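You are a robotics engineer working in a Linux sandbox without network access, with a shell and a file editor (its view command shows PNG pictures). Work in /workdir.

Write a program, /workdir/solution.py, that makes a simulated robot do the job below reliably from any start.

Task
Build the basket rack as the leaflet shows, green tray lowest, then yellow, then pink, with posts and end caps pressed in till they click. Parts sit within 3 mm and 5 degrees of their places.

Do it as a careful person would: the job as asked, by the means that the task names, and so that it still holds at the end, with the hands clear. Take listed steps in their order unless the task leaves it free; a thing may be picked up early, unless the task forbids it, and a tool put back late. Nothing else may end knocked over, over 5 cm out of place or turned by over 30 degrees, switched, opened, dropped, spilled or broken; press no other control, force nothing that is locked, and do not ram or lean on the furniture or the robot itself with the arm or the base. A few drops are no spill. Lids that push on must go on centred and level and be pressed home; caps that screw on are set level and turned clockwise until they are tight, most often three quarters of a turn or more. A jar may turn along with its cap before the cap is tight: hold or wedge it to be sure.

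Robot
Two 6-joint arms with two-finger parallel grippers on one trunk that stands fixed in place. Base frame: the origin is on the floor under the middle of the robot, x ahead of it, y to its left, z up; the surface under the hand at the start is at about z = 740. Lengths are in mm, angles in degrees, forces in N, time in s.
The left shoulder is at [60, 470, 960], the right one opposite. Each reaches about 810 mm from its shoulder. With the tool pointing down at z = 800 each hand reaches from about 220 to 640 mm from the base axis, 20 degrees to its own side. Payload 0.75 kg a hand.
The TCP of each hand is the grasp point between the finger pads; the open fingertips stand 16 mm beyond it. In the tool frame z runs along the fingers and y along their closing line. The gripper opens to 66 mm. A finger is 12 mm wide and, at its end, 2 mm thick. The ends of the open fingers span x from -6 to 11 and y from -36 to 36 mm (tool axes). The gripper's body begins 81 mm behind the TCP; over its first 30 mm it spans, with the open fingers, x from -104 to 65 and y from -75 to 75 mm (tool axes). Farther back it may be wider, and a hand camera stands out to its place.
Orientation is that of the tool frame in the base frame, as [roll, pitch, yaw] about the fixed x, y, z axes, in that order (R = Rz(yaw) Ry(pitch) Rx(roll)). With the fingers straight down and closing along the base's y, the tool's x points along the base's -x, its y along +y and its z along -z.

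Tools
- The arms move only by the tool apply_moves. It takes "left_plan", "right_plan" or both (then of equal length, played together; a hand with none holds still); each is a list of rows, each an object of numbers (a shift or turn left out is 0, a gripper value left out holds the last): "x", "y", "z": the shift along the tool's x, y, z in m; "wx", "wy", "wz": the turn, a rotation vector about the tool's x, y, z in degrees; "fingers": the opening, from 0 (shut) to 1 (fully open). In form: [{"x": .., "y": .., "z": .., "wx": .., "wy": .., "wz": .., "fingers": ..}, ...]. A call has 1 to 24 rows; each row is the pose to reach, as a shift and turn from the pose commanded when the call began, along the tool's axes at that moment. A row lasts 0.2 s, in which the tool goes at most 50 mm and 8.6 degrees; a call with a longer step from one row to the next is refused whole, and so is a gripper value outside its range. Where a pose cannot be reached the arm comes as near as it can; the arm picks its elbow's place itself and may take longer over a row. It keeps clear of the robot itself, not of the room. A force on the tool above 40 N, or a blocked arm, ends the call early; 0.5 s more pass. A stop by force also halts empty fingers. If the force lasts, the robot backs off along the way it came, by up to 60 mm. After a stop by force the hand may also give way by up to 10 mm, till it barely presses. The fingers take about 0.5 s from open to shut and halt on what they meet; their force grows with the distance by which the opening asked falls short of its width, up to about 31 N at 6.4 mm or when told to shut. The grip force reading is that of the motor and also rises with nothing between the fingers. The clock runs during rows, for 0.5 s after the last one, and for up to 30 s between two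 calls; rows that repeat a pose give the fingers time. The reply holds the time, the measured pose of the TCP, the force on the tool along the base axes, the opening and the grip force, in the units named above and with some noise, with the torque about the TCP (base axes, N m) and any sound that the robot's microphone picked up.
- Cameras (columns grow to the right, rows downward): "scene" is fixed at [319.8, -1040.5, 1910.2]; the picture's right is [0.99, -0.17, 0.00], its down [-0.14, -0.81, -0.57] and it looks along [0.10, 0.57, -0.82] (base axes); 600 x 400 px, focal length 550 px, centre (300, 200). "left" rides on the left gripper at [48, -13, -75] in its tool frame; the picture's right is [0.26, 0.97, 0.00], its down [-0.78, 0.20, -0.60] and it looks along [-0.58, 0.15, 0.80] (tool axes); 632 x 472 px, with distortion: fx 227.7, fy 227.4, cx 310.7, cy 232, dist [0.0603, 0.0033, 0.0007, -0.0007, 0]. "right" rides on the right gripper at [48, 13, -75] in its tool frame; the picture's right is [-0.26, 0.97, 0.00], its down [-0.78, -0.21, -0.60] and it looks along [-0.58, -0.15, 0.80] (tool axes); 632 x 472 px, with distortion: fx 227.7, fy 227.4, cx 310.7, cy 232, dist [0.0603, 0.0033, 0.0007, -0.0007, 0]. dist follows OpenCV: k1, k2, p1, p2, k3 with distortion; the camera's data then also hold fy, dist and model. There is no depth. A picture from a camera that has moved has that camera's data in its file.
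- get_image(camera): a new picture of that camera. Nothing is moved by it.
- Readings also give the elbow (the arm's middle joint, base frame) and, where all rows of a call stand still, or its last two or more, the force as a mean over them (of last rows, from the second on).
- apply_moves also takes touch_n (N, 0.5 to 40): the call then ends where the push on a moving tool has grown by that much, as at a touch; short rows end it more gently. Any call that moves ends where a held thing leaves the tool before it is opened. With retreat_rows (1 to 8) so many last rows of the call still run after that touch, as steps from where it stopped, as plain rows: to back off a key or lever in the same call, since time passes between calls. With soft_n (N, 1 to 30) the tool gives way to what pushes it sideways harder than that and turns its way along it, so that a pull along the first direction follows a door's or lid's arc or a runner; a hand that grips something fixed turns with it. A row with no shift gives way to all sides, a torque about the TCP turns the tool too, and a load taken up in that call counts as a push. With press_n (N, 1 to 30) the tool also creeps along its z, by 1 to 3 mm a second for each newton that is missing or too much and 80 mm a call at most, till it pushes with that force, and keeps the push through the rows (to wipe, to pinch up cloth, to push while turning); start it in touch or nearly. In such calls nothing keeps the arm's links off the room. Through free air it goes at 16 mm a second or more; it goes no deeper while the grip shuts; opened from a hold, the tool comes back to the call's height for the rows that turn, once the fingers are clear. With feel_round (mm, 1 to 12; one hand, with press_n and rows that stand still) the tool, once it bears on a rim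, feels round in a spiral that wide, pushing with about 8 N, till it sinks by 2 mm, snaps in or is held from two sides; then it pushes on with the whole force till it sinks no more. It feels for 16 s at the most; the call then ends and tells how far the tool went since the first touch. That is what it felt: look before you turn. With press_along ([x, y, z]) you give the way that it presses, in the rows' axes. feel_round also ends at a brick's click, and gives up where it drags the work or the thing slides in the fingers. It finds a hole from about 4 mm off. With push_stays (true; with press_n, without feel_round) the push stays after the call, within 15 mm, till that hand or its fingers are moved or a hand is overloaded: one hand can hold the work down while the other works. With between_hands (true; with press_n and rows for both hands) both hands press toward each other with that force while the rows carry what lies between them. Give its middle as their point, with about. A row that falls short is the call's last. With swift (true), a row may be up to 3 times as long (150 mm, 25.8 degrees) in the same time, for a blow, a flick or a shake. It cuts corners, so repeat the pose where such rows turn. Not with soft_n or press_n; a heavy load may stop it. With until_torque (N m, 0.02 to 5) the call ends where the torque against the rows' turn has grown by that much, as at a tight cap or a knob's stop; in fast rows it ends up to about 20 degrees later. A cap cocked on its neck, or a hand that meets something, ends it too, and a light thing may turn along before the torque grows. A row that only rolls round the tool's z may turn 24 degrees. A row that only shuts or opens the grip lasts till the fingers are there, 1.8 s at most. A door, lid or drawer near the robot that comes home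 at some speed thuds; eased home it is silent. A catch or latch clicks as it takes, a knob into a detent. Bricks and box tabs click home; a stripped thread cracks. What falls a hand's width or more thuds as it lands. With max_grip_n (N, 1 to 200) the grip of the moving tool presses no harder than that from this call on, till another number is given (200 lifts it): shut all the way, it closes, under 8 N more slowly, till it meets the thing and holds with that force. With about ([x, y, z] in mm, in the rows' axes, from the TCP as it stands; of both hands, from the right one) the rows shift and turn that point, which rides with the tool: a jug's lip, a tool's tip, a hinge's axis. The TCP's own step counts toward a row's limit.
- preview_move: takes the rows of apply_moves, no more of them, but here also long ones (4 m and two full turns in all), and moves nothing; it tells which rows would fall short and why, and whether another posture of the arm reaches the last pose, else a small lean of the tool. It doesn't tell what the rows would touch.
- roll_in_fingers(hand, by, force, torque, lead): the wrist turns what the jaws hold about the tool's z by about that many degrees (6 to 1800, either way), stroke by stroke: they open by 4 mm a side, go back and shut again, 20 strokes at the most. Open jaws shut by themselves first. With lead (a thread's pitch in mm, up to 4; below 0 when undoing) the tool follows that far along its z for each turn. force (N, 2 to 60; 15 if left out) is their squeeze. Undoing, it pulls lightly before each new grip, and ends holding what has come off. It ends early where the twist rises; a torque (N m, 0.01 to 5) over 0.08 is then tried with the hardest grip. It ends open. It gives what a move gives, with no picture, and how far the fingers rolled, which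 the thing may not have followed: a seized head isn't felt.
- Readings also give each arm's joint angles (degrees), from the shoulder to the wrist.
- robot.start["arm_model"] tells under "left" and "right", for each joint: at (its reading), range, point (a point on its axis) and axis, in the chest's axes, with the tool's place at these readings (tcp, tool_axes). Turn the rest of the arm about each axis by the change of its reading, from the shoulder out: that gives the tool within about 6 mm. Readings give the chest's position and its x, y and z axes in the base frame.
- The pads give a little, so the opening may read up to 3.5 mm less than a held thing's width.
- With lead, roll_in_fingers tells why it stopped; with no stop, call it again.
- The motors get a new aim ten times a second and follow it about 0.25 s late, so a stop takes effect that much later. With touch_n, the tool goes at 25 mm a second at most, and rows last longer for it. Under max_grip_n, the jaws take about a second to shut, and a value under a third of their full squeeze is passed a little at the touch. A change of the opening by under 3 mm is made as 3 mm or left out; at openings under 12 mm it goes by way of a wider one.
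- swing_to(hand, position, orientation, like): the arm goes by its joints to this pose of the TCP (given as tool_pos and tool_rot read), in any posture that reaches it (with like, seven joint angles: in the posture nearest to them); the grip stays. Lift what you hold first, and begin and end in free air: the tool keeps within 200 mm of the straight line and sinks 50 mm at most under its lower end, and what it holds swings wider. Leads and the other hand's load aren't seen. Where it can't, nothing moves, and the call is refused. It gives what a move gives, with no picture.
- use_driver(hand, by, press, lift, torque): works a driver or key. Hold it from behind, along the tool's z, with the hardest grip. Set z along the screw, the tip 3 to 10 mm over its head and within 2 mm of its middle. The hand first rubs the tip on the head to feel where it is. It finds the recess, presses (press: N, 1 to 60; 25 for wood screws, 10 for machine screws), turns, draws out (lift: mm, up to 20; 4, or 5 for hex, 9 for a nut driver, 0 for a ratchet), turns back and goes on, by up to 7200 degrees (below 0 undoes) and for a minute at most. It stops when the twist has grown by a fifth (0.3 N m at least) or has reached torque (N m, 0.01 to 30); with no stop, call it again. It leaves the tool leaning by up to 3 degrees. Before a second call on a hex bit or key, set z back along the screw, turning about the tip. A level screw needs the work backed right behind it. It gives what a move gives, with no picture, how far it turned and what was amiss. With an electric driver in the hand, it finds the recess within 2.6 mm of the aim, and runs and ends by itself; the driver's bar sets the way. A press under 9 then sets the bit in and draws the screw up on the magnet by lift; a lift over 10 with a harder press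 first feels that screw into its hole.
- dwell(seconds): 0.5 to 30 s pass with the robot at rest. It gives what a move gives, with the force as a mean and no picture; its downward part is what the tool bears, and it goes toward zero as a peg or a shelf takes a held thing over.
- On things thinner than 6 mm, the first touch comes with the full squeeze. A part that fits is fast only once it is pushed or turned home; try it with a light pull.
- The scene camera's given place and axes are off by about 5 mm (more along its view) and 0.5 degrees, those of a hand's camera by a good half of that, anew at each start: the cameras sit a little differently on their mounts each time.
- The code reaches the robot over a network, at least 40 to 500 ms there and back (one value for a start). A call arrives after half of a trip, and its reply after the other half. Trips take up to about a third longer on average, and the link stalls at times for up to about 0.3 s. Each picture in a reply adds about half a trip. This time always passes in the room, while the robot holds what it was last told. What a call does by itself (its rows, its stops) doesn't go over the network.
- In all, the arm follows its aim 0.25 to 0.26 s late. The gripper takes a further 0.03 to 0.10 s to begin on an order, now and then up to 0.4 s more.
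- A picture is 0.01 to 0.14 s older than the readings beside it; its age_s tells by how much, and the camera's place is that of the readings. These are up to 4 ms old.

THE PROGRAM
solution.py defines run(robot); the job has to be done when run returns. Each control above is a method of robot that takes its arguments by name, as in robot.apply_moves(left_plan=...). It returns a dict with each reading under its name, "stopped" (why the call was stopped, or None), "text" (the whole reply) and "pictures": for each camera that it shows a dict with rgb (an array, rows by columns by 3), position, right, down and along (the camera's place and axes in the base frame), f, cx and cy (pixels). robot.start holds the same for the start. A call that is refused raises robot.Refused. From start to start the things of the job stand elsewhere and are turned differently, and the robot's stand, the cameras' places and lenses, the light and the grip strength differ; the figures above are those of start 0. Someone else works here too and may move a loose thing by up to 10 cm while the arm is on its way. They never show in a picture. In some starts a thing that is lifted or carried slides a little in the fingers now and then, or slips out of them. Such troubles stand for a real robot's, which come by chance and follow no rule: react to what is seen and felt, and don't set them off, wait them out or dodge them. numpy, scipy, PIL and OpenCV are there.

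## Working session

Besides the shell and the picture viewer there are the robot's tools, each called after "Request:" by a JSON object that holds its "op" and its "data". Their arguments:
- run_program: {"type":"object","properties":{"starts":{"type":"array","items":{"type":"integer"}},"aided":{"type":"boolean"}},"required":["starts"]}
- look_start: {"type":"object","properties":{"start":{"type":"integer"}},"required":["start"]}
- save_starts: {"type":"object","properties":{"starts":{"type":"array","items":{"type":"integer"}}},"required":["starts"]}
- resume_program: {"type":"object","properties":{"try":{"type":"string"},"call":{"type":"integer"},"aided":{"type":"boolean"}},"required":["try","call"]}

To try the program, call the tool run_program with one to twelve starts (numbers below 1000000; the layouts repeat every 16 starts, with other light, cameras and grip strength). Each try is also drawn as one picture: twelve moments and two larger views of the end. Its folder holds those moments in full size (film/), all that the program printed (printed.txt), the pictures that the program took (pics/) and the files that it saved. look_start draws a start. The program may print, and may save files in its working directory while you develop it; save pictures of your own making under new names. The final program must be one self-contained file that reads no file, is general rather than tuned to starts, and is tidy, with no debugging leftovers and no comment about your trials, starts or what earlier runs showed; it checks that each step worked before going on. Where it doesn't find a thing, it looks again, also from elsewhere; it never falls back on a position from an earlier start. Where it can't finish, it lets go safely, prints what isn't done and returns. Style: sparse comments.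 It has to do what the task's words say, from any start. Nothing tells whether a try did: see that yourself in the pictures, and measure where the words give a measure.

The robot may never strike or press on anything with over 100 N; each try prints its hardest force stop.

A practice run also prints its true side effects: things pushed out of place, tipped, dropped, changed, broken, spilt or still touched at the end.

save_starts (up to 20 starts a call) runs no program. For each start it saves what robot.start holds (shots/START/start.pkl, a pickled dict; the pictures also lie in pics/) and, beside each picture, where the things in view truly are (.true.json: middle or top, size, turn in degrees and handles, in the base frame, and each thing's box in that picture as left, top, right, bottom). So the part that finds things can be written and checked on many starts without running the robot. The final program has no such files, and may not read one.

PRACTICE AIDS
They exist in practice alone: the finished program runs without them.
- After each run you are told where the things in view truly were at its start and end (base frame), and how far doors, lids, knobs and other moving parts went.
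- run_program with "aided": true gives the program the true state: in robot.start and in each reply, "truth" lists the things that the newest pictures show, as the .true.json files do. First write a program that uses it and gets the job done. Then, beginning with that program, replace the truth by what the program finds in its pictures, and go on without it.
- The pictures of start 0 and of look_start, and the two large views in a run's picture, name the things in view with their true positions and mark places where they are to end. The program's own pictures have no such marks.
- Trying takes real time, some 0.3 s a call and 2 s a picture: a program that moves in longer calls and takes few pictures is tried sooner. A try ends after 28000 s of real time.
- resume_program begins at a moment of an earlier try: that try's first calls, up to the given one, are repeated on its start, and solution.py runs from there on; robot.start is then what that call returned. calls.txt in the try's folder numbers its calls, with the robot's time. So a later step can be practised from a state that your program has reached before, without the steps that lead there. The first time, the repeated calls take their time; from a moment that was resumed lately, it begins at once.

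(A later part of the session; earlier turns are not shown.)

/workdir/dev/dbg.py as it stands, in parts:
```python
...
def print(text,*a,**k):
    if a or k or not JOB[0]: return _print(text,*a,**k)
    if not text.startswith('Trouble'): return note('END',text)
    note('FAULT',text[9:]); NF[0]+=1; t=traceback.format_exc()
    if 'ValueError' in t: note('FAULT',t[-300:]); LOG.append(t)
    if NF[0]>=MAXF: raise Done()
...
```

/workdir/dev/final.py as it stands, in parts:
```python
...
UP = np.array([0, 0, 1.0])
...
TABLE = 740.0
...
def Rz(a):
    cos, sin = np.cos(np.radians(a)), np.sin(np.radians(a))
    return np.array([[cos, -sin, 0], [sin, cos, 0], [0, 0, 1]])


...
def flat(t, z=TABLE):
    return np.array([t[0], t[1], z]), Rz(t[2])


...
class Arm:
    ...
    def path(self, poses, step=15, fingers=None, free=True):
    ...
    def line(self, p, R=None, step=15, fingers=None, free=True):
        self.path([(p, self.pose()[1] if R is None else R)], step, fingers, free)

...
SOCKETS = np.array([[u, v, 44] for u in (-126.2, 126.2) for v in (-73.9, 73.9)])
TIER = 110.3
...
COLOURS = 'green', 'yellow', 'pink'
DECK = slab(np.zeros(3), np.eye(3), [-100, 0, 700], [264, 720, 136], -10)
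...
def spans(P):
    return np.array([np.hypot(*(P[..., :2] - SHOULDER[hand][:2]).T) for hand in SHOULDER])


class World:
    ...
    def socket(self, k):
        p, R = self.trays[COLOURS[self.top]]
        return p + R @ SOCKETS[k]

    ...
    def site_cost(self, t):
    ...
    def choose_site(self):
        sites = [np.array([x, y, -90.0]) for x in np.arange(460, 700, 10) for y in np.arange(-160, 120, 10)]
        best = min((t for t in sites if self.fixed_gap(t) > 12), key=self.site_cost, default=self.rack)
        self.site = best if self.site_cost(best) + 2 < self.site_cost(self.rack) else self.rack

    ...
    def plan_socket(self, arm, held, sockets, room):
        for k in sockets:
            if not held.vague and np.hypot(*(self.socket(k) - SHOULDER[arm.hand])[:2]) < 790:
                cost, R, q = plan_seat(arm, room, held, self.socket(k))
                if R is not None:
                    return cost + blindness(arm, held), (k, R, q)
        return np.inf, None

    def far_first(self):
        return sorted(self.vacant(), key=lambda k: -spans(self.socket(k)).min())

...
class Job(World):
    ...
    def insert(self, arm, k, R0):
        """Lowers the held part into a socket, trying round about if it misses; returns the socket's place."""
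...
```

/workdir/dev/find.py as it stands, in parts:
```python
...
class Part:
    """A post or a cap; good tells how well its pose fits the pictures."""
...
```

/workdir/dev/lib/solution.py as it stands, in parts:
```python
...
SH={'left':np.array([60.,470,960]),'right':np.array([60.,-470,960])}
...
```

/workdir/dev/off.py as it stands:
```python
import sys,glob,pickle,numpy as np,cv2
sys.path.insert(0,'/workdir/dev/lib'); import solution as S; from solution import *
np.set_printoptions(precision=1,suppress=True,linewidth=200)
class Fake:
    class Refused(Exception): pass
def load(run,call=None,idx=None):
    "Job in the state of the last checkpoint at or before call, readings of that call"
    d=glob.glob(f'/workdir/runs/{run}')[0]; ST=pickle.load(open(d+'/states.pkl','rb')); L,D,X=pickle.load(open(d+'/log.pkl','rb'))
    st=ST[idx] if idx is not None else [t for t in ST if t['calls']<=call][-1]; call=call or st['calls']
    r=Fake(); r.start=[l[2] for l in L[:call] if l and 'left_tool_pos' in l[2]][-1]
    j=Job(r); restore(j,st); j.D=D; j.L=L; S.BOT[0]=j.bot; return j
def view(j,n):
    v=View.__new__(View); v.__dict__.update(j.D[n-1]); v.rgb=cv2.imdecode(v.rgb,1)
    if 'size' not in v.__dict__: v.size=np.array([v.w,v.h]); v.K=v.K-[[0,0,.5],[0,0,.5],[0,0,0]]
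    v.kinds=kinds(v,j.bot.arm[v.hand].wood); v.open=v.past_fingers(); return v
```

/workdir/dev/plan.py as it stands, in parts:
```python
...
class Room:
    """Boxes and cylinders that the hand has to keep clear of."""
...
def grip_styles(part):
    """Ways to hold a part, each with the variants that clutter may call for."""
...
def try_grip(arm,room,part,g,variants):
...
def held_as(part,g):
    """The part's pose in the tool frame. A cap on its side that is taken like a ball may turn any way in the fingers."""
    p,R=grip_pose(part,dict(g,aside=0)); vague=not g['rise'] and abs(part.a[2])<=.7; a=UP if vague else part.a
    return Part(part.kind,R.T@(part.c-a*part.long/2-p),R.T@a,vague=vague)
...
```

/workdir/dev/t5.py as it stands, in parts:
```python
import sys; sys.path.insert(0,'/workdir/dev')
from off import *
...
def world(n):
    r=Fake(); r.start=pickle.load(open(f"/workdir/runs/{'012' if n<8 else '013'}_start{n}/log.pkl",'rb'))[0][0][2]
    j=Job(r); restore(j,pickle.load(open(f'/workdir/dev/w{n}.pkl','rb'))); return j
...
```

View /workdir/v/a.png

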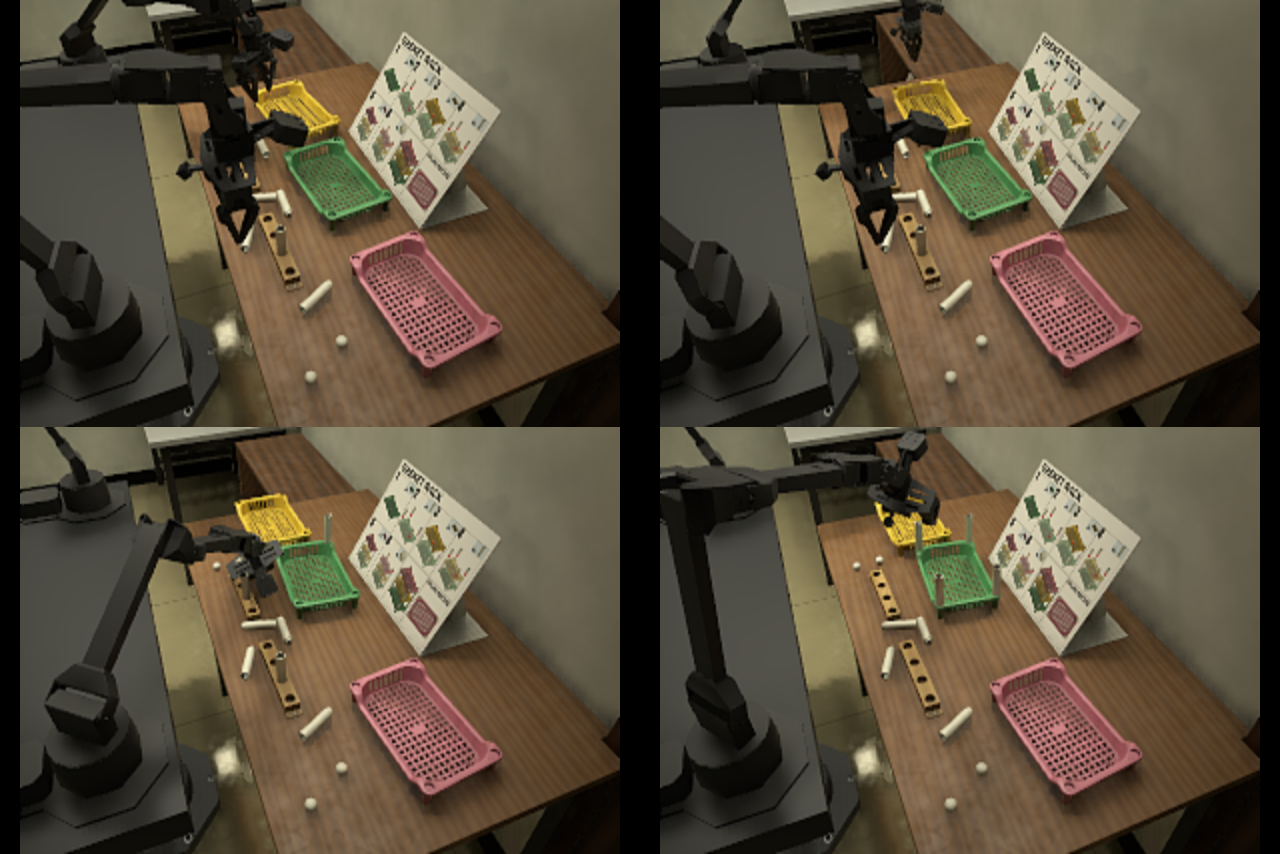

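View /workdir/v/b.png

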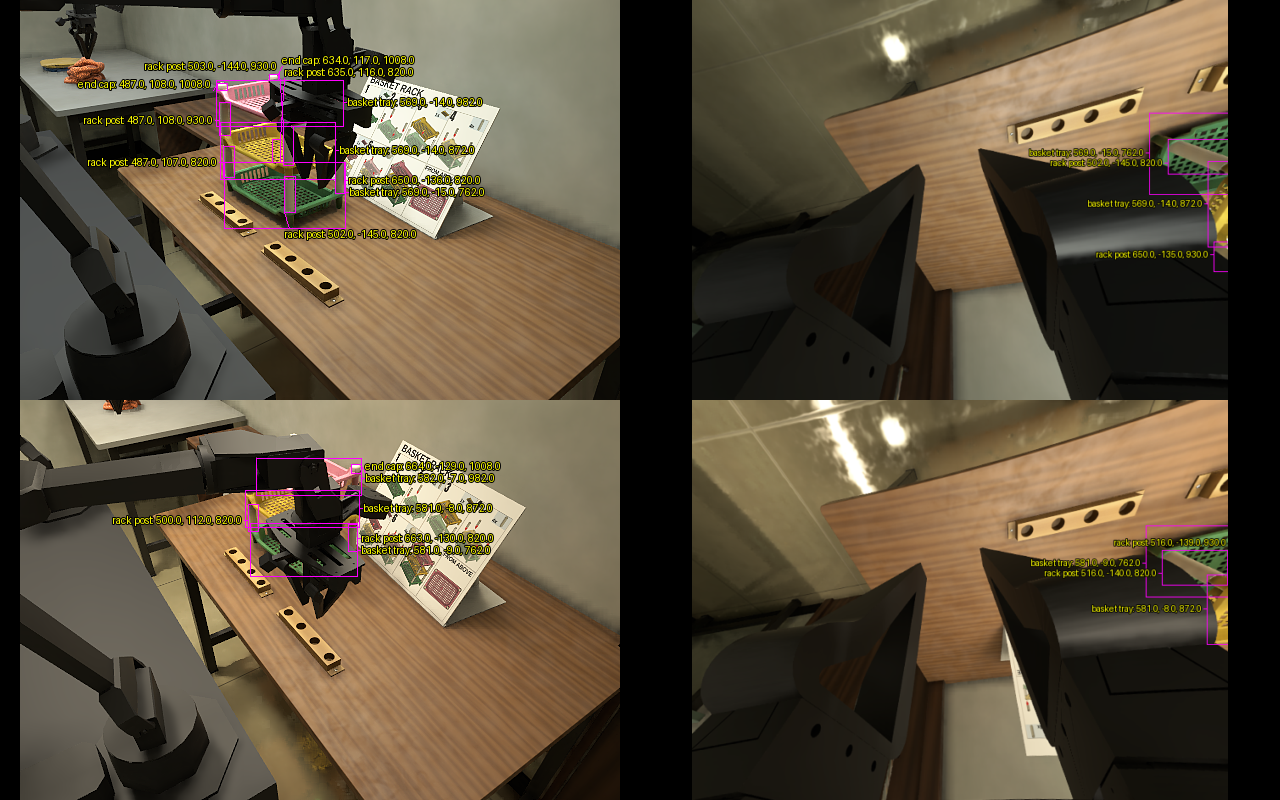

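```bash
cd /workdir; for d in runs/02[4-9]_* runs/03[0-3]_*; do [ -f $d/notes.txt ] || continue; echo "$(basename $d): $(grep -A12 '== tray green' $d/notes.txt | grep -E '== tray green|put|FAULT' | cut -d' ' -f2- | tr '\n' ';' | cut -c1-230)"; done; echo; grep -H 'FAULT' runs/02[4-9]_*/notes.txt runs/03[0-3]_*/notes.txt | grep -v 'test drop' | cut -c6-110
```

```text
024_start2: == tray green right drag [-134.7 40. 44.2] [580. -10. 740.];put [577.9 -14.8 740.2] [-0.1 -0. 92.5];
024_start5: == tray green right drag [-134.7 40. 44.2] [570. -10. 740.];put [561.5 -9.9 740.] [-0.1 0. 93.8];
024_start7: == tray green right drag [-134.7 40. 44.2] [560. -10. 740.];put [551.8 -10. 740.2] [-0.1 0. 93.1];
025_start10: == tray green right drag [-134.7 0. 44.2] [560. -20. 740.];put [562.5 -23.9 740.3] [-0. 0. 90.1];
025_start4: == tray green right drag [-134.7 40. 44.2] [590. -10. 740.];FAULT the grip missed the rim;== tray green right drag [-134.7 40. 44.2] [590. -10. 740.];put [581. -13.1 739.7] [0. 0. 93.3];
025_start6: == tray green right drag [-134.7 0. 44.2] [560. -20. 740.];put [562.8 -26.4 740.2] [-0. 0. 89.9];
025_start9: == tray green right drag [-134.7 40. 44.2] [570. -20. 740.];FAULT the grip missed the rim;== tray green right drag [-134.7 40. 44.2] [570. -20. 740.];put [566.2 -23.8 739.9] [-0. 0.1 92.];
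026_start1: == tray green right drag [-132.7 0. 44.2] [510. -100. 740.];put [509.9 -101.1 740.] [-0. 0. 89.8];
026_start3: == tray green right drag [-132.7 40. 44.2] [600. 0. 740.];put [590.3 2.6 739.9] [-0. 0. 94.5];
026_start4: == tray green right drag [-40. 82.5 26.] [600. -10. 740.];put [599.9 -21.4 740.1] [0. -0. 87.2];
026_start6: == tray green right drag [-132.7 0. 44.2] [560. -20. 740.];put [563.2 -22.1 740.3] [-0.1 0. 89.9];
026_start8: == tray green right drag [-132.7 40. 44.2] [570. -10. 740.];put [565.3 -10.5 739.5] [-0.1 0. 92.8];
028_start11: == tray green right drag [-132.7 40. 44.2] [590. -10. 740.];put [581.9 -10.5 739.9] [-0. 0. 93.6];
028_start2: == tray green right drag [-132.7 40. 44.2] [580. -10. 740.];put [572.8 -11.7 739.9] [-0. 0. 93.4];
028_start7: == tray green right drag [-132.7 0. 44.2] [560. -20. 740.];put [558. -19.7 740.1] [-0. 0. 90.];
028_start9: == tray green right drag [-132.7 40. 44.2] [570. -20. 740.];put [568.4 -19.2 739.8] [-0. 0. 91.3];
029_start0: == tray green right drag [-132.7 40. 44.2] [570. -30. 740.];put [563.7 -27.9 739.9] [-0. 0. 93.5];
029_start12: == tray green right drag [-132.7 0. 44.2] [530. -70. 740.];put [534. -71.8 740.] [-0. 0.1 89.5];
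029_start13: == tray green right [-134.7 0. 44.2] [600. 0. 740.];put [599.7 -0.9 740.1] [-0. -0. 90.];
029_start14: == tray green right drag [-132.7 40. 44.2] [590. -10. 740.];put [585.9 -12. 740.1] [-0. 0. 92.8];
030_start12: == tray green right drag [-132.7 0. 44.2] [530. -70. 740.];put [532.4 -72.6 739.9] [-0. 0.1 89.7];FAULT the fingers did not reach the part;
030_start13: == tray green right [-134.7 0. 44.2] [600. 0. 740.];put [598.9 -0.4 739.9] [-0. -0. 89.9];
030_start14: == tray green right drag [-132.7 40. 44.2] [590. -10. 740.];put [586. -12.6 739.9] [-0. 0. 92.6];
030_start15: == tray green right drag [-132.7 40. 44.2] [580. -10. 740.];put [570.6 -9.5 740.4] [-0. -0. 95.1];
030_start16: == tray green right drag [-132.7 0. 44.2] [560. -40. 740.];put [563.8 -40.5 740.1] [-0. 0. 89.5];
031_start17: == tray green right drag [-132.7 0. 44.2] [510. -100. 740.];put [513.6 -101.1 739.8] [-0. 0. 89.7];
031_start18: == tray green right drag [-132.7 40. 44.2] [580. -10. 740.];put [571.9 -11.4 740.1] [0. 0. 93.6];
031_start19: 
031_start20: == tray green right drag [-132.7 40. 44.2] [590. -10. 740.];FAULT the tray is not where it was;== tray green right drag [-132.7 40. 44.2] [590. -10. 740.];put [579.4 -8.8 739.9] [-0. -0. 94.8];
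032_start18: == tray green right drag [-132.7 40. 44.2] [580. -10. 740.];put [573.7 -10. 739.8] [-0. 0. 93.4];
032_start19: == tray green right drag [-132.7 40. 44.2] [600. 0. 740.];put [593.8 -0. 739.8] [-0. 0. 93.5];
032_start21: == tray green right drag [-132.7 40. 44.2] [570. -10. 740.];put [563.5 -10.2 739.9] [-0. 0. 93.6];
032_start22: == tray green right drag [-132.7 0. 44.2] [560. -20. 740.];put [563. -21.4 739.8] [0. 0. 89.7];
033_start23: == tray green right drag [-132.7 0. 44.2] [560. -20. 740.];put [560.8 -20. 739.9] [-0. 0. 90.1];
033_start24: == tray green right drag [-132.7 40. 44.2] [570. -10. 740.];put [563.9 -11. 740.1] [-0. 0. 93.3];
033_start25: == tray green right drag [-132.7 40. 44.2] [570. -20. 740.];put [565.6 -19.6 739.9] [-0. 0.1 91.6];
033_start26: == tray green right drag [-132.7 0. 44.2] [560. -20. 740.];put [564.8 -22.6 740.3] [-0. 0. 89.5];
033_start27: == tray green right drag [-132.7 40. 44.2] [590. -10. 740.];put [581.7 -9.4 740.1] [-0. 0. 93.5];

024_start2/notes.txt:373/90 FAULT no clear way
024_start2/notes.txt:411/100 FAULT no clear way for the tray
024_start2/notes.txt:441/108 FAULT no clear way for the tray
024_start2/notes.txt:464/115 FAULT the tray is not where it was
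024_start2/notes.txt:485/122 FAULT no clear way for the tray
024_start2/notes.txt:514/130 FAULT no clear way for the tray
024_start7/notes.txt:382/95 FAULT no clear way for the tray
024_start7/notes.txt:404/102 FAULT the tray is not where it was
024_start7/notes.txt:428/109 FAULT no clear way for the tray
024_start7/notes.txt:458/117 FAULT no clear way for the tray
024_start7/notes.txt:489/125 FAULT no clear way for the tray
024_start7/notes.txt:518/133 FAULT no clear way for the tray
025_start4/notes.txt:67/24 FAULT the grip missed the rim
025_start4/notes.txt:312/81 FAULT the grip missed
025_start6/notes.txt:45/21 FAULT the tray is not where it was
025_start6/notes.txt:363/97 FAULT the part does not enter the socket
025_start6/notes.txt:414/108 FAULT the part does not enter the socket
025_start9/notes.txt:67/24 FAULT the grip missed the rim
025_start9/notes.txt:318/78 FAULT the part is not where it was
025_start9/notes.txt:337/83 FAULT no clear way
025_start9/notes.txt:340/84 FAULT the part has left the fingers
025_start9/notes.txt:350/88 FAULT the part is not where it was
025_start9/notes.txt:363/92 FAULT the part is not where it was
026_start1/notes.txt:264/64 FAULT out of reach
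026_start1/notes.txt:276/68 FAULT out of reach
026_start1/notes.txt:287/71 FAULT out of reach
026_start1/notes.txt:299/75 FAULT out of reach
026_start3/notes.txt:306/72 FAULT stopped in row 6 (right hand): the held thing left the tool; the comman
026_start3/notes.txt:453/109 FAULT stopped in row 4 (right hand): the held thing left the tool; the comma
026_start4/notes.txt:118/34 FAULT the part is not where it was
026_start4/notes.txt:138/39 FAULT the fingers did not reach the part
026_start4/notes.txt:235/60 FAULT the part does not enter the socket
026_start4/notes.txt:466/112 FAULT the socket is not where it was
026_start4/notes.txt:479/117 FAULT the socket is not where it was
026_start4/notes.txt:493/122 FAULT the socket is not where it was
026_start8/notes.txt:373/98 FAULT no place to see the rack from
026_start8/notes.txt:375/98 FAULT no place to see the rack from
026_start8/notes.txt:377/98 FAULT no place to see the rack from
026_start8/notes.txt:379/98 FAULT no place to see the rack from
026_start8/notes.txt:381/98 FAULT no place to see the rack from
026_start8/notes.txt:383/98 FAULT no place to see the rack from
028_start11/notes.txt:241/61 FAULT stopped in row 11 (right hand): the held thing left the tool; the comm
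028_start11/notes.txt:449/109 FAULT the tray is not where it was
028_start11/notes.txt:607/170 FAULT the part is not where it was
028_start11/notes.txt:679/184 FAULT the part does not enter the socket
028_start11/notes.txt:736/194 FAULT the part does not enter the socket
028_start11/notes.txt:745/197 FAULT the part is not where it was
028_start11/notes.txt:886/247 FAULT the socket is not where it was
028_start11/notes.txt:893/249 FAULT the socket is not where it was
028_start7/notes.txt:382/99 FAULT the fingers did not reach the part
028_start9/notes.txt:109/31 FAULT the fingers did not reach the part
028_start9/notes.txt:694/194 FAULT the way is out of reach
028_start9/notes.txt:748/205 FAULT the part does not enter the socket
028_start9/notes.txt:819/220 FAULT the socket is not where it was
028_start9/notes.txt:869/231 FAULT the socket is not where it was
028_start9/notes.txt:881/235 FAULT the part is not where it was
028_start9/notes.txt:953/253 FAULT the socket is not where it was
028_start9/notes.txt:1022/266 FAULT the part does not enter the socket
029_start0/notes.txt:147/41 FAULT the part is not where it was
029_start0/notes.txt:181/51 FAULT no place to lay the part
029_start0/notes.txt:189/55 FAULT no place to lay the part
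029_start0/notes.txt:632/187 FAULT the fingers did not reach the part
029_start0/notes.txt:643/191 FAULT the part is not where it was
029_start0/notes.txt:666/198 FAULT the fingers did not reach the part
029_start13/notes.txt:343/88 FAULT the part is not where it was
030_start12/notes.txt:83/27 FAULT the fingers did not reach the part
030_start12/notes.txt:104/32 FAULT the fingers did not reach the part
030_start14/notes.txt:182/48 FAULT the tray is not where it was
030_start15/notes.txt:155/46 FAULT the socket is not where it was
031_start17/notes.txt:487/93 FAULT stopped in row 12 (right hand): the held thing left the tool; the comm
031_start17/notes.txt:502/98 FAULT the tray is not where it was
031_start17/notes.txt:516/103 FAULT the tray is not where it was
031_start17/notes.txt:530/108 FAULT the tray is not where it was
031_start17/notes.txt:541/112 FAULT the part is not where it was
031_start17/notes.txt:551/116 FAULT the tray is not where it was
031_start17/notes.txt:564/121 FAULT the tray is not where it was
031_start17/notes.txt:578/126 FAULT the tray is not where it was
031_start18/notes.txt:541/113 FAULT the part is not where it was
031_start18/notes.txt:723/145 FAULT the part does not enter the socket
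031_start18/notes.txt:784/158 FAULT the part does not enter the socket
031_start19/notes.txt:61/24 FAULT the tray is not where it was
031_start19/notes.txt:71/28 FAULT the tray is not where it was
031_start19/notes.txt:81/32 FAULT the tray is not where it was
031_start19/notes.txt:91/36 FAULT the tray is not where it was
031_start19/notes.txt:101/40 FAULT the tray is not where it was
031_start19/notes.txt:111/44 FAULT the tray is not where it was
031_start19/notes.txt:121/48 FAULT the tray is not where it was
031_start19/notes.txt:131/52 FAULT the tray is not where it was
031_start19/notes.txt:141/56 FAULT the tray is not where it was
031_start19/notes.txt:151/60 FAULT the tray is not where it was
031_start19/notes.txt:161/64 FAULT the tray is not where it was
031_start19/notes.txt:171/68 FAULT the tray is not where it was
031_start20/notes.txt:74/27 FAULT the tray is not where it was
031_start20/notes.txt:186/47 FAULT the part is not where it was
031_start20/notes.txt:563/123 FAULT stopped in row 11 (right hand): the force on the tool passed its limi
031_start20/notes.txt:576/127 FAULT the rack is not where it was
031_start20/notes.txt:588/131 FAULT the rack is not where it was
031_start20/notes.txt:600/135 FAULT the rack is not where it was
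031_start20/notes.txt:612/139 FAULT the rack is not where it was
031_start20/notes.txt:624/143 FAULT the rack is not where it was
031_start20/notes.txt:647/149 FAULT stopped in row 15 (right hand): the force on the tool passed its limi
031_start20/notes.txt:650/150 FAULT the tray is not in the hand
031_start20/notes.txt:661/154 FAULT the tray is not where it was
031_start20/notes.txt:793/209 FAULT the tray is not where it was
031_start20/notes.txt:803/213 FAULT the tray is not where it was
032_start18/notes.txt:71/26 FAULT stopped in row 5 (right hand): the held thing left the tool; the comman
032_start18/notes.txt:249/66 FAULT the tray is not in the hand
032_start18/notes.txt:268/71 FAULT the green tray is not where it was
032_start18/notes.txt:368/101 FAULT the yellow tray is not where it was
032_start18/notes.txt:419/113 FAULT the yellow tray is not where it was
032_start18/notes.txt:428/117 FAULT the yellow tray is not where it was
032_start18/notes.txt:436/121 FAULT no place to lay the part
032_start18/notes.txt:445/125 FAULT the yellow tray is not where it was
032_start18/notes.txt:453/129 FAULT no place to lay the part
032_start18/notes.txt:486/137 FAULT the part is not where it was
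032_start19/notes.txt:140/39 FAULT the part has left its socket
032_start21/notes.txt:251/66 FAULT the yellow tray is not where it was
032_start21/notes.txt:280/74 FAULT the socket is not where it was
032_start21/notes.txt:411/103 FAULT the yellow tray is not where it was
032_start22/notes.txt:108/31 FAULT the part has left its socket
032_start22/notes.txt:343/107 FAULT the socket is not where it was
033_start23/notes.txt:201/53 FAULT the yellow tray is not where it was
033_start23/notes.txt:494/129 FAULT the part does not enter the socket
033_start25/notes.txt:166/42 FAULT the part does not enter the socket
033_start26/notes.txt:222/56 FAULT the tray is not in the hand
```

```bash
cd /workdir; python3 - <<'E'
import cv2,glob,numpy as np,os
rows=[]
for n in (34,35):
    f=sorted(glob.glob(f'/workdir/runs/035_start{n}/pics/*.png'),key=lambda x:int(os.path.basename(x).split('_')[0]))
    print([os.path.basename(x) for x in f[-5:]])
    g=sorted(glob.glob(f'/workdir/runs/035_start{n}/film/*.png'))
    rows.append(np.hstack([cv2.resize(cv2.imread(x),(632,472)) for x in (f[-1],g[-1])]))
cv2.imwrite('/workdir/v/a.png',np.vstack(rows))
E
```

```text
['545_right.png', '547_right.png', '555_right.png', '559_right.png', '561_right.png']
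['577_left.png', '579_left.png', '588_left.png', '592_left.png', '594_left.png']
```

View /workdir/v/a.png

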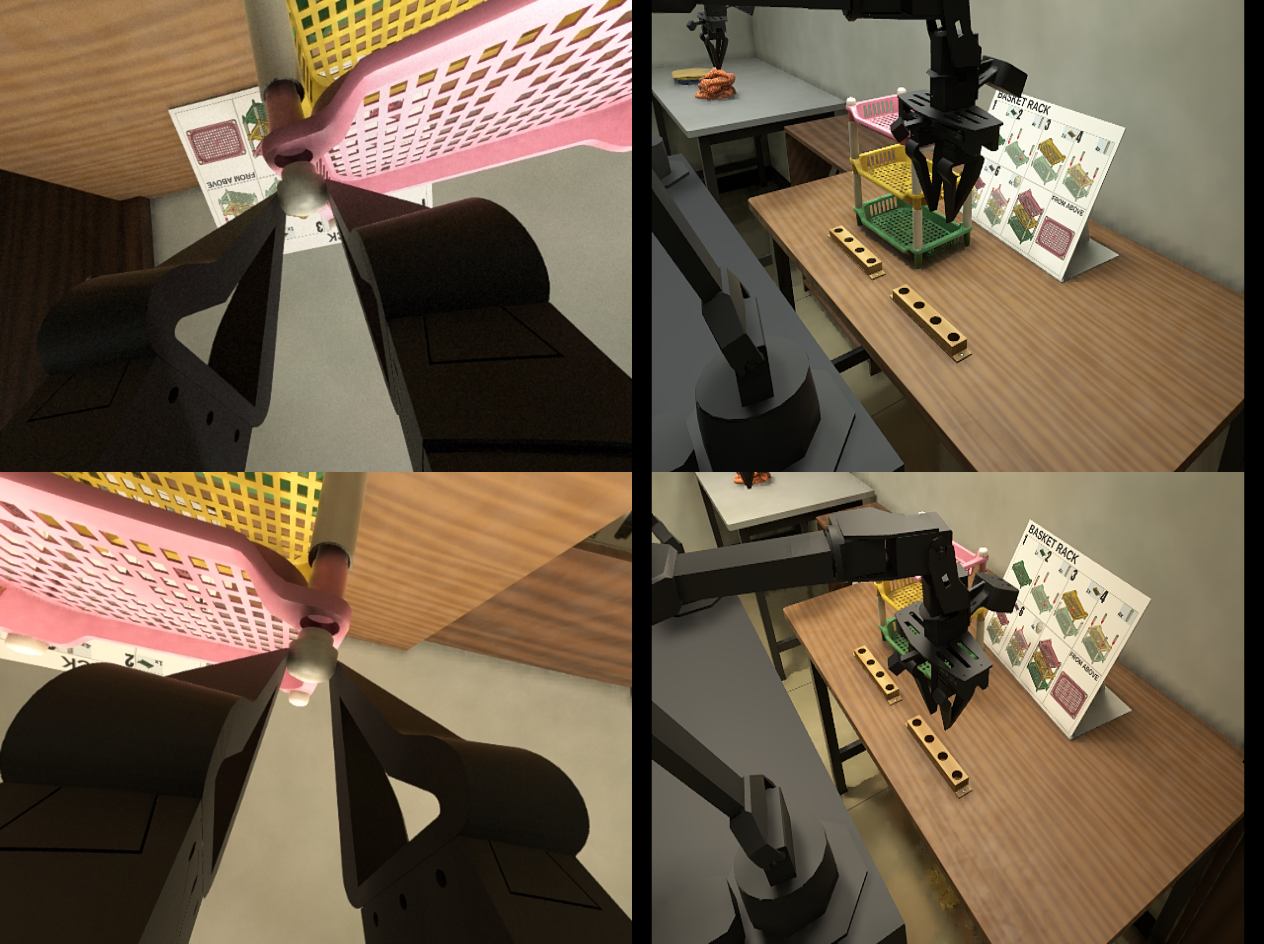

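```bash
cd /workdir; cat > dev/u2.py <<'E'
import sys; sys.path.insert(0,'/workdir/dev')
from t5 import *
for n in (4,13):
  w=world(n)
  for x in (590,600,610,620,630,640,650):
    t=np.array([x,-10,-90.]); w.site=t
    for n,c in enumerate(COLOURS): w.trays[c]=flat(t,TABLE+n*TIER)
    w.top=2; w.seated={(n,k) for n in range(2) for k in range(4)}; w.loose=[p for p in w.loose if p.kind=='cap']
    room=w.room(); line=[]
    for k in w.far_first()[:2]:
        arm=min(w.arms,key=lambda a:np.linalg.norm(w.socket(k)-SH[a.h])); out=[]
        for lean in (35,45,55,62):
            for flip in (0,1):
                g=dict(r=Rz(0)[:,0],lean=lean,flip=flip,along=8.75,deep=1,rise=False)
                out.append(float(round(w.plan_socket(arm,held_as(Part('cap',np.array([450,0,TABLE]),UP),g),[k],room)[0],1)))
        line.append(f'{arm.h[0]} {spans(w.socket(k)).min():.0f} {out}')
    print(x,*line)
w=world(4); w.loose=[]; arm=w.arms[1]
for c in ([350,300],[400,250],[450,250],[480,300],[550,350],[600,350],[400,50]):
    part=Part('cap',np.r_[c,TABLE],UP); out={}
    for cost,g,variants in grip_styles(part):
        f=try_grip(arm,Room([DECK]),part,g,variants)
        if f: key=g['lean'],g['flip']; out[key]=min(out.get(key,99),float(round(cost+f[0],1)))
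    print(c,out)
for n in range(16):
    w=world(n); w.choose_site(); p,R=flat(w.site); print(n,w.site,spans(p+SOCKETS@R.T).min(0),round(w.site_cost(w.site),1))
E
python3 dev/u2.py
```

```text
590 l 700 [inf, inf, 3.3, 5.4, 0.7, 1.8, 2.0, 1.2] r 690 [inf, inf, 2.3, 4.4, 1.0, 1.5, 2.3, 1.1]
600 l 709 [inf, inf, inf, inf, 0.9, 2.5, 2.0, 1.5] r 699 [inf, inf, inf, 5.8, 1.1, 2.0, 2.3, 1.1]
610 l 717 [inf, inf, inf, inf, 1.4, 3.2, 2.2, 1.6] r 708 [inf, inf, inf, inf, 1.4, 2.5, 2.5, 1.1]
620 l 726 [inf, inf, inf, inf, 2.2, 4.0, 2.9, 2.1] r 716 [inf, inf, inf, inf, 2.0, 3.3, 3.0, 1.6]
630 l 735 [inf, inf, inf, inf, 3.5, 5.4, 3.5, 3.2] r 725 [inf, inf, inf, inf, 3.1, 4.5, 3.2, 2.6]
640 l 743 [inf, inf, inf, inf, inf, inf, 4.2, 4.2] r 734 [inf, inf, inf, inf, inf, 8.1, 3.9, 3.1]
650 l 752 [inf, inf, inf, inf, inf, inf, 5.4, 5.2] r 743 [inf, inf, inf, inf, inf, inf, 5.0, 4.1]
590 l 700 [inf, inf, inf, 5.6, 0.4, 1.9, 1.7, 1.2] r 690 [inf, inf, 2.1, 4.3, 0.6, 1.5, 1.9, 1.1]
600 l 709 [inf, inf, inf, inf, 0.7, 2.6, 1.7, 1.3] r 699 [inf, inf, inf, 5.6, 0.6, 2.0, 1.8, 1.2]
610 l 717 [inf, inf, inf, inf, 1.2, 3.2, 2.0, 1.5] r 708 [inf, inf, inf, inf, 1.0, 2.5, 1.9, 1.2]
620 l 726 [inf, inf, inf, inf, 2.2, 4.2, 2.6, 2.2] r 716 [inf, inf, inf, inf, 1.5, 3.2, 2.5, 1.6]
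630 l 735 [inf, inf, inf, inf, 3.5, 5.6, 3.1, 3.3] r 725 [inf, inf, inf, inf, 2.5, 4.3, 2.9, 2.4]
640 l 743 [inf, inf, inf, inf, inf, inf, 3.9, 4.0] r 734 [inf, inf, inf, inf, 3.9, 7.8, 3.4, 3.2]
650 l 752 [inf, inf, inf, inf, inf, inf, 5.1, 5.2] r 743 [inf, inf, inf, inf, inf, inf, 4.4, 4.1]
[350, 300] {(25, 0): 1.3, (25, 1): 3.0, (35, 0): 0.9, (35, 1): 2.5, (45, 0): 0.6, (55, 0): 1.2}
[400, 250] {(25, 0): 1.0, (25, 1): 3.0, (35, 0): 0.6, (35, 1): 2.5, (45, 0): 0.4, (55, 0): 1.0}
[450, 250] {(25, 0): 1.0, (25, 1): 3.0, (35, 0): 0.5, (35, 1): 2.5, (45, 0): 0.3, (55, 0): 0.9}
[480, 300] {(25, 0): 1.0, (25, 1): 3.0, (35, 0): 0.5, (35, 1): 2.5, (45, 0): 0.2, (55, 0): 0.9}
[550, 350] {(25, 0): 1.0, (25, 1): 3.0, (35, 0): 0.5, (35, 1): 2.5, (45, 0): 0.1, (55, 0): 0.7}
[600, 350] {(25, 0): 1.0, (25, 1): 3.0, (35, 0): 0.5, (35, 1): 2.5, (45, 0): 0.0, (55, 0): 0.6}
[400, 50] {(25, 0): 1.0, (25, 1): 3.0, (35, 0): 0.5, (35, 1): 2.5, (45, 0): 0.0, (55, 0): 0.6}
0 [570. -30. -90.] [574.4 693.3 537.3 662.9] 5.9
1 [ 510. -100.  -90.] [581.7 686.6 448.2 577.8] 3.3
2 [580. -10. -90.] [569.4 691.3 557.2 681.3] 5.5
3 [600.   0. -90.] [579.2 703.6 579.2 703.6] 4.9
4 [600. -10. -90.] [585.2 708.6 573.3 698.8] 5.2
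5 [570. -10. -90.] [561.6 682.7 549.2 672.6] 2.4
6 [560. -20. -90.] [560.3 679.5 535.2 658.9] 3.2
7 [560. -10. -90.] [553.8 674.2 541.3 663.9] 6.1
8 [580. -10. -90.] [569.4 691.3 557.2 681.3] 2.6
9 [570. -20. -90.] [567.9 688.  543.2 667.7] 2.9
10 [560. -20. -90.] [560.3 679.5 535.2 658.9] 2.9
11 [590. -10. -90.] [577.2 699.9 565.2 690. ] 4.1
12 [530. -70. -90.] [572.8 683.4 481.5 608.9] 2.8
13 [600.   0. -90.] [579.2 703.6 579.2 703.6] 5.8
14 [590. -10. -90.] [577.2 699.9 565.2 690. ] 3.2
15 [580. -20. -90.] [575.6 696.5 551.2 676.4] 3.2
```

```bash
cd /workdir; sed -n 138,172p runs/030_start15/notes.txt | cut -c1-150; echo; sed -n 255,275p runs/032_start18/notes.txt | cut -c1-150; echo; for d in runs/02[4-9]_* runs/03[0-3]_*; do [ -f $d/states.pkl ] && python3 - $d <<'E'
import pickle,sys,numpy as np
S=pickle.load(open(sys.argv[1]+'/states.pkl','rb')); P=[s['trays']['green'] for s in S if s['seated']]
if P:
    a=np.array([[*p[:2],np.degrees(np.arctan2(R[1,0],R[0,0]))] for p,R in P]); print(sys.argv[1][5:],np.abs(a-a[0]).max(0).round().astype(int),end='; ')
E
done
```

```text
243/71 legs [-0.5 -0.2 16.5] [-0.4 0.3 1.2] roll -0.7 [6.3 -4.6 -1.4]
245/72 grid g 61 8 3 1.5
245/72 grid y 128 34 36 0.4
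245/72 legs [-0.1 -0.5 6.8] [0.5 -0.4 1.1] roll -0.5 [0.3 -0.5 1.6]
247/73 grid g 58 7 3 0.9
247/73 grid y 128 28 28 0.4
247/73 legs [-0.4 -0.4 0.2] [0.9 -0.3 0.3] roll 0.0 [0.5 -0.5 1.9]
251/74 grid y 132 41 33 0.7
251/74 put [574.4 -12.7 849.7] [-0.2 -0.1 93.6]
251/74 == fetch right post [408.9 -342.3 786.7] [-0. -0. 1.] {'lean': 45, 'flip': 0, 'along': 68, 'deep': 0, 'w': 34, 'aside': 0} 0
254/75 part [0.3 0. -0.7] 0.7
256/76 part [-0.4 1.8 1.] 0.79
259/76 grip [-0.1 -0.4 1.] 19.5 20
262/77 held [1.3 -0.2 -0.4] 1.9 0.87 0.77
262/77 grid y 88 9 24 1.3
266/78 held [0.1 0.2 -0.1] 0.3 0.83 0.76
266/78 grid yellow None
266/78 ring [-1.1 -0. -0.] 0.76 29
268/79 held [0.2 -0.3 -0.1] 0.5 0.8 0.8
268/79 grid y 14 1 44 1.6
268/79 ring [-0.8 0. -0.] 0.84 33
271/79 in [-0.4 0.2 3.5] [-0.3 0.9 -5.4] [0.3 -0.1 2.1]
273/79 TEXT heard: snap
274/79 press 12 [0.4 -0.4 -1.9] [0.6 0.2 15.]
277/79 == fetch left post [410.6 -96.6 787.1] [0. -0. 1.] {'lean': 45, 'flip': 0, 'along': 68, 'deep': 0, 'w': 34, 'aside': 0} 2
281/80 part [0.1 -0.8 0.9] 0.94
283/81 part [0.2 -0.2 -0.2] 0.93
288/81 grip [0.5 0.1 -0.3] 19.3 20
291/82 held [0.1 -1. 0.] 1.1 0.98 0.95
291/82 grid y 90 5 17 1.4
295/83 held [0.1 -0. -0.2] 0.1 0.9 0.85
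295/83 grid y 14 4 20 0.5
295/83 ring [-0.6 -0.1 0.1] 0.88 50
297/84 held [0. -0.1 -0.] 0.1 0.88 0.86
297/84 grid y 20 5 23 0.3

435/120 parts 2 4
436/121 held [-0. -0. -0.] 0.3 0.91 0.9
436/121 FAULT no place to lay the part
439/122 held [-0. -0.1 0.1] 0.2 0.89 0.93
441/123 held [0. 0.1 -0.] 0.2 0.92 0.95
443/124 held [0. -0. -0.] 0.2 0.95 0.93
443/124 rescan [562. -267.7 894.] 3
443/124 tray yellow [561.9 -268. 849.7] [-0.1 0. 90.5]
443/124 tray pink [624. -517.2 740.1] [0.1 -0. 5.6]
443/124 socket 3 0.1 0.0
443/124 parts 2 4
445/125 held [0. -0.2 0.] 0.2 0.79 0.74
445/125 grid y 89 4 25 13.5
445/125 FAULT the yellow tray is not where it was
448/126 held [-0. 0.1 0.] 0.1 0.97 0.95
450/127 held [0. 0.1 -0.1] 0.1 0.93 0.95
452/128 held [0.1 -0.1 -0.1] 0.8 0.88 0.85
452/128 rescan [561.9 -268. 893.7] 3
452/128 tray yellow [561.9 -267.8 850.4] [0. -0. 90.5]
452/128 tray pink [624. -517. 740.5] [0.2 -0.1 5.6]
452/128 parts 2 4

024_start2 [4 5 1]; 024_start5 [3 8 1]; 024_start7 [6 8 2]; 025_start10 [3 4 0]; 025_start4 [2 6 1]; 025_start6 [3 2 2]; 025_start9 [3 1 0]; 026_start1 [3 2 1]; 026_start3 [3 4 1]; 026_start4 [2 3 2]; 026_start6 [5 3 0]; 026_start8 [11  3  1]; 028_start11 [16  3  2]; 028_start2 [3 3 1]; 028_start7 [10  5  2]; 028_start9 [16 13  7]; 029_start0 [5 1 1]; 029_start12 [ 3 10  0]; 029_start13 [2 4 1]; 029_start14 [2 2 1]; 030_start12 [ 5 10  1]; 030_start13 [2 3 1]; 030_start14 [  6   2 181]; 030_start15 [5 8 3]; 030_start16 [3 5 1]; 031_start17 [7 7 3]; 031_start18 [5 5 2]; 031_start20 [3 4 1]; 032_start18 [ 13 259   4]; 032_start19 [ 8 25 14]; 032_start21 [16 12  4]; 032_start22 [ 2 84  3]; 033_start23 [2 3 1]; 033_start24 [4 4 2]; 033_start25 [5 3 2]; 033_start26 [7 2 1]; 033_start27 [15  4  3]; 
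```

```bash
cd /workdir; for r in 032_start22 032_start18 030_start15; do echo "--- $r"; grep -E '==|FAULT|put|  ?tray (green|yellow|pink) \[|END' runs/$r/notes.txt | sed "s/{.*}//" | cut -c1-110 | head -48; done; tail -3 runs/032_start22/solution.py | cut -c1-200
```

```text
--- 032_start22
41/19 == tray yellow left drag [132.7 -0. 44.2] [570.2 289.4 740.]
56/22 put [568.3 284.4 739.8] [0.1 -0.1 89.7]
56/22 == tray green right drag [-132.7 0. 44.2] [560. -20. 740.]
71/25 put [563. -21.4 739.8] [0. 0. 89.7]
71/25 == fetch left post [413.3 16.7 785.4] [0. -0. 1.]  2
108/31 FAULT the part has left its socket
118/34 tray green [563.5 -21.3 740.7] [-0.1 -0.1 89.6]
118/34 tray yellow [568. 284.7 739.2] [-0.1 0.1 89.7]
126/37 tray green [563.1 -21. 740.] [0. 0. 89.6]
126/37 tray yellow [568.1 285.2 739.4] [-0.1 -0. 89.7]
134/40 tray green [563.1 -21.3 739.9] [-0.1 0. 89.5]
141/43 tray green [562.9 -20.9 740.1] [-0. 0. 89.6]
147/46 tray green [563.1 -20.4 739.9] [-0.1 -0.1 89.6]
154/49 tray green [562.7 -20.9 740.1] [-0. -0. 89.6]
163/52 tray green [563.1 -21.2 739.7] [-0.1 0. 89.5]
172/55 tray green [563.2 -20.9 739.8] [-0.1 -0. 89.6]
172/55 tray yellow [568. 284.9 739.5] [-0. -0. 89.8]
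179/58 tray green [562.9 -20.9 740.3] [0. 0. 89.6]
179/58 tray yellow [567.9 285. 739.9] [-0.1 -0. 89.8]
187/61 tray green [563.3 -20.8 739.7] [-0.1 -0. 89.6]
210/70 tray yellow [567.5 284.5 740.] [0.1 -0. 89.7]
216/73 tray yellow [567.7 284.6 739.3] [0.1 -0. 89.7]
223/76 tray pink [601.6 -487.9 740.] [-0.1 -0.1 85.6]
237/82 tray pink [601.2 -488.5 740.2] [-0.1 0. 85.6]
243/85 tray pink [601.5 -488.3 740.4] [-0.1 0.1 85.6]
249/88 tray pink [601. -488.5 739.9] [-0.1 -0. 85.7]
255/91 tray pink [601.1 -488.3 740.3] [-0. 0. 85.7]
261/94 == fetch left post [413.6 -38.5 784.6] [-0. -0. 1.]  2
328/103 == fetch right post [404.3 -138.5 750.8] [1. -0.2 0.]  0
343/107 FAULT the socket is not where it was
350/110 tray green [564.7 -12.2 740.5] [0.1 0. 91.]
350/110 tray yellow [568. 284.9 739.8] [0. -0. 89.8]
350/110 tray pink [601.5 -487.8 740.4] [-0.1 -0. 85.6]
373/114 == fetch right post [462.9 -514.9 751.7] [-0.3 -1. -0.]  3
408/120 == fetch right post [414.5 -338.9 786.1] [-0. 0. 1.]  1
439/125 == tray yellow left [134.7 -0. 44.2] [567. -7.6 882.3]
471/136 put [566.7 -4.7 850.5] [-0.2 -0. 91.3]
471/136 == fetch right post [414.3 -283.4 785.1] [-0. -0. 1.]  0
504/142 == fetch left post [360.6 154.9 750.5] [0.8 0.6 0.]  2
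537/148 == fetch right post [454.3 -212.9 751.] [0. -1. 0.]  3
572/156 tray yellow [564. -5. 850.] [-0.2 -0. 90.9]
580/159 tray yellow [563.6 -4. 848.4] [-0.1 -0.2 90.8]
588/162 tray yellow [563.5 -4.7 850.5] [0.1 -0.1 90.9]
608/169 tray pink [549.3 -428.1 752.5] [2.5 -4.3 173.2]
627/175 tray yellow [563.9 -5.1 850.2] [-0.1 0. 90.9]
639/180 tray yellow [565.9 -102.8 850.4] [-0.1 0.1 90.9]
667/193 tray pink [601.3 -488.5 740.2] [-0.1 -0.1 85.6]
673/196 tray pink [601.1 -488. 739.8] [-0.1 0. 85.6]
--- 032_start18
41/19 == tray yellow left drag [132.7 -0. 44.2] [586.5 291. 740.]
54/22 put [586.6 289.4 740.3] [0.1 -0. 89.9]
54/22 == relay right cap [509.8 -22.6 751.2] [-0. -0. 1.]  right
71/26 FAULT stopped in row 5 (right hand): the held thing left the tool; the commanded pose is now the measure
79/29 tray pink [624. -517.4 740.1] [-0.1 -0. 5.6]
79/29 == tray green right drag [-132.7 40. 44.2] [580. -10. 740.]
94/32 put [573.7 -10. 739.8] [-0. 0. 93.4]
94/32 == fetch right post [414.3 -335.7 784.6] [0. -0. 1.]  0
125/38 == fetch left post [413.3 75.7 784.6] [-0. 0. 1.]  2
151/43 == fetch left post [413.5 20.5 785.6] [-0. -0. 1.]  3
180/49 == fetch right post [414.3 -279.1 785.7] [-0. -0. 1.]  1
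216/55 == relay right post [454.6 -229.5 750.8] [-0.1 1. 0.]  right
233/60 == tray yellow left [134.7 -0. 44.2] [572.3 -11.2 882.3]
249/66 FAULT the tray is not in the hand
265/70 tray yellow [625. 220.5 739.8] [0.1 -0. 90.]
265/70 == tray yellow left [134.7 -0. 44.2] [571.2 -13.4 882.3]
268/71 FAULT the green tray is not where it was
278/74 tray green [560.8 -268.6 740.2] [-0. -0. 90.8]
278/74 tray yellow [625.2 220.5 739.6] [-0. -0. 90.]
278/74 == tray yellow left drag [0. 82.5 26.] [550.2 130.5 740.]
291/77 put [555.9 136.8 740.2] [0.1 0. 92.2]
291/77 == tray yellow right [-134.7 0. 44.2] [560.8 -268.6 882.3]
308/81 == DROP [576.5 -11. 920.7]
308/81 FAULT test drop
318/84 tray green [560.7 -269.1 739.8] [-0.1 0. 90.8]
318/84 tray yellow [555.3 90.7 739.9] [0.1 -0.1 83.1]
318/84 == tray yellow left drag [132.7 -0. 44.2] [555.3 150.7 740.]
332/87 put [554.4 147.2 740.1] [0.1 -0.1 89.6]
332/87 == tray yellow right [-134.7 0. 44.2] [560.7 -269.1 882.3]
368/101 FAULT the yellow tray is not where it was
376/104 tray yellow [561.8 -267.8 850.9] [0.1 -0.3 90.6]
376/104 tray pink [623.5 -517.2 739.8] [-0. 0.1 5.6]
376/104 == fetch right post [410.2 -637.6 751.] [1. -0. 0.]  2
407/110 == fetch right post [339.1 -307.7 751.4] [-0.2 -1. 0.]  0
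419/113 FAULT the yellow tray is not where it was
426/116 tray yellow [562. -267.7 850.] [-0. -0. 90.6]
426/116 tray pink [623.8 -517.3 740.2] [0.1 -0. 5.6]
428/117 FAULT the yellow tray is not where it was
435/120 tray yellow [562.4 -267.7 850.] [-0.2 0.1 90.6]
435/120 tray pink [623.6 -517.3 740.] [0.1 -0. 5.7]
436/121 FAULT no place to lay the part
443/124 tray yellow [561.9 -268. 849.7] [-0.1 0. 90.5]
443/124 tray pink [624. -517.2 740.1] [0.1 -0. 5.6]
445/125 FAULT the yellow tray is not where it was
452/128 tray yellow [561.9 -267.8 850.4] [0. -0. 90.5]
452/128 tray pink [624. -517. 740.5] [0.2 -0.1 5.6]
453/129 FAULT no place to lay the part
460/132 tray yellow [562.4 -267.7 850.4] [-0.2 0.1 90.6]
--- 030_start15
41/19 == tray yellow left drag [132.7 -0. 44.2] [595. 285.6 740.]
56/22 put [594.5 281.7 739.6] [0.1 -0.4 89.4]
56/22 == tray green right drag [-132.7 40. 44.2] [580. -10. 740.]
70/25 put [570.6 -9.5 740.4] [-0. -0. 95.1]
70/25 == fetch right post [398.6 -155. 751.1] [0.9 0.5 0.]  0
94/30 == fetch left post [457.3 83.1 751.3] [-0.3 -1. 0.]  2
99/32 == fetch left post [411.5 12.9 787.1] [-0. 0. 1.]  2
126/37 == relay left post [456.9 82.9 750.9] [-0.3 -0.9 0.]  left
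142/42 == fetch left post [407.4 299.6 750.1] [1. -0. 0.]  3
155/46 FAULT the socket is not where it was
162/49 tray green [575.2 -9.3 739.7] [-0.1 -0. 94.3]
162/49 tray yellow [594.6 281.9 739.9] [0. 0. 89.3]
178/52 == fetch right post [429.9 -444.4 751.8] [1. -0.2 0.]  1
207/57 == tray yellow left [134.7 -0. 44.2] [575.1 -8.3 882.3]
251/74 put [574.4 -12.7 849.7] [-0.2 -0.1 93.6]
251/74 == fetch right post [408.9 -342.3 786.7] [-0. -0. 1.]  0
277/79 == fetch left post [410.6 -96.6 787.1] [0. -0. 1.]  2
305/84 == fetch right post [353.5 -79.9 750.6] [0.4 -0.9 0.]  3
308/85 == fetch right post [356.8 -85.7 749.9] [-0.4 0.9 -0.]  3
335/90 == fetch right post [409.1 -285.8 787.5] [0. -0. 1.]  1
362/95 == tray pink right [-134.7 0. 44.2] [573.2 -12.7 992.6]
402/111 put [573.7 -10.8 960.3] [-0.2 -0.1 93.3]
402/111 == fetch right cap [360.4 -565.4 751.1] [0. 0. 1.]  0
439/117 == fetch left cap [454. 219.6 750.7] [-0. -0. 1.]  2
485/125 == fetch left cap [394. 149.8 750.3] [-0. 0. 1.]  3
512/130 == fetch right cap [403.4 -489.4 751.4] [0. 0. 1.]  1
553/137 END seated 12 top 2 faults 1 t 795.5 cpu 43
    note('  feel'); r=s.bot.call('apply_moves',**{arm.h+'_plan':[dict(x=0.)]*2},press_n=9,feel_round=4,press_along=(arm.pose()[1].T@-UP).tolist())
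    note('  felt',arm.force,arm.pose()[0]); arm.resync(); note('  synced',arm.force,arm.pose()[0])
Job.rub=feel
```

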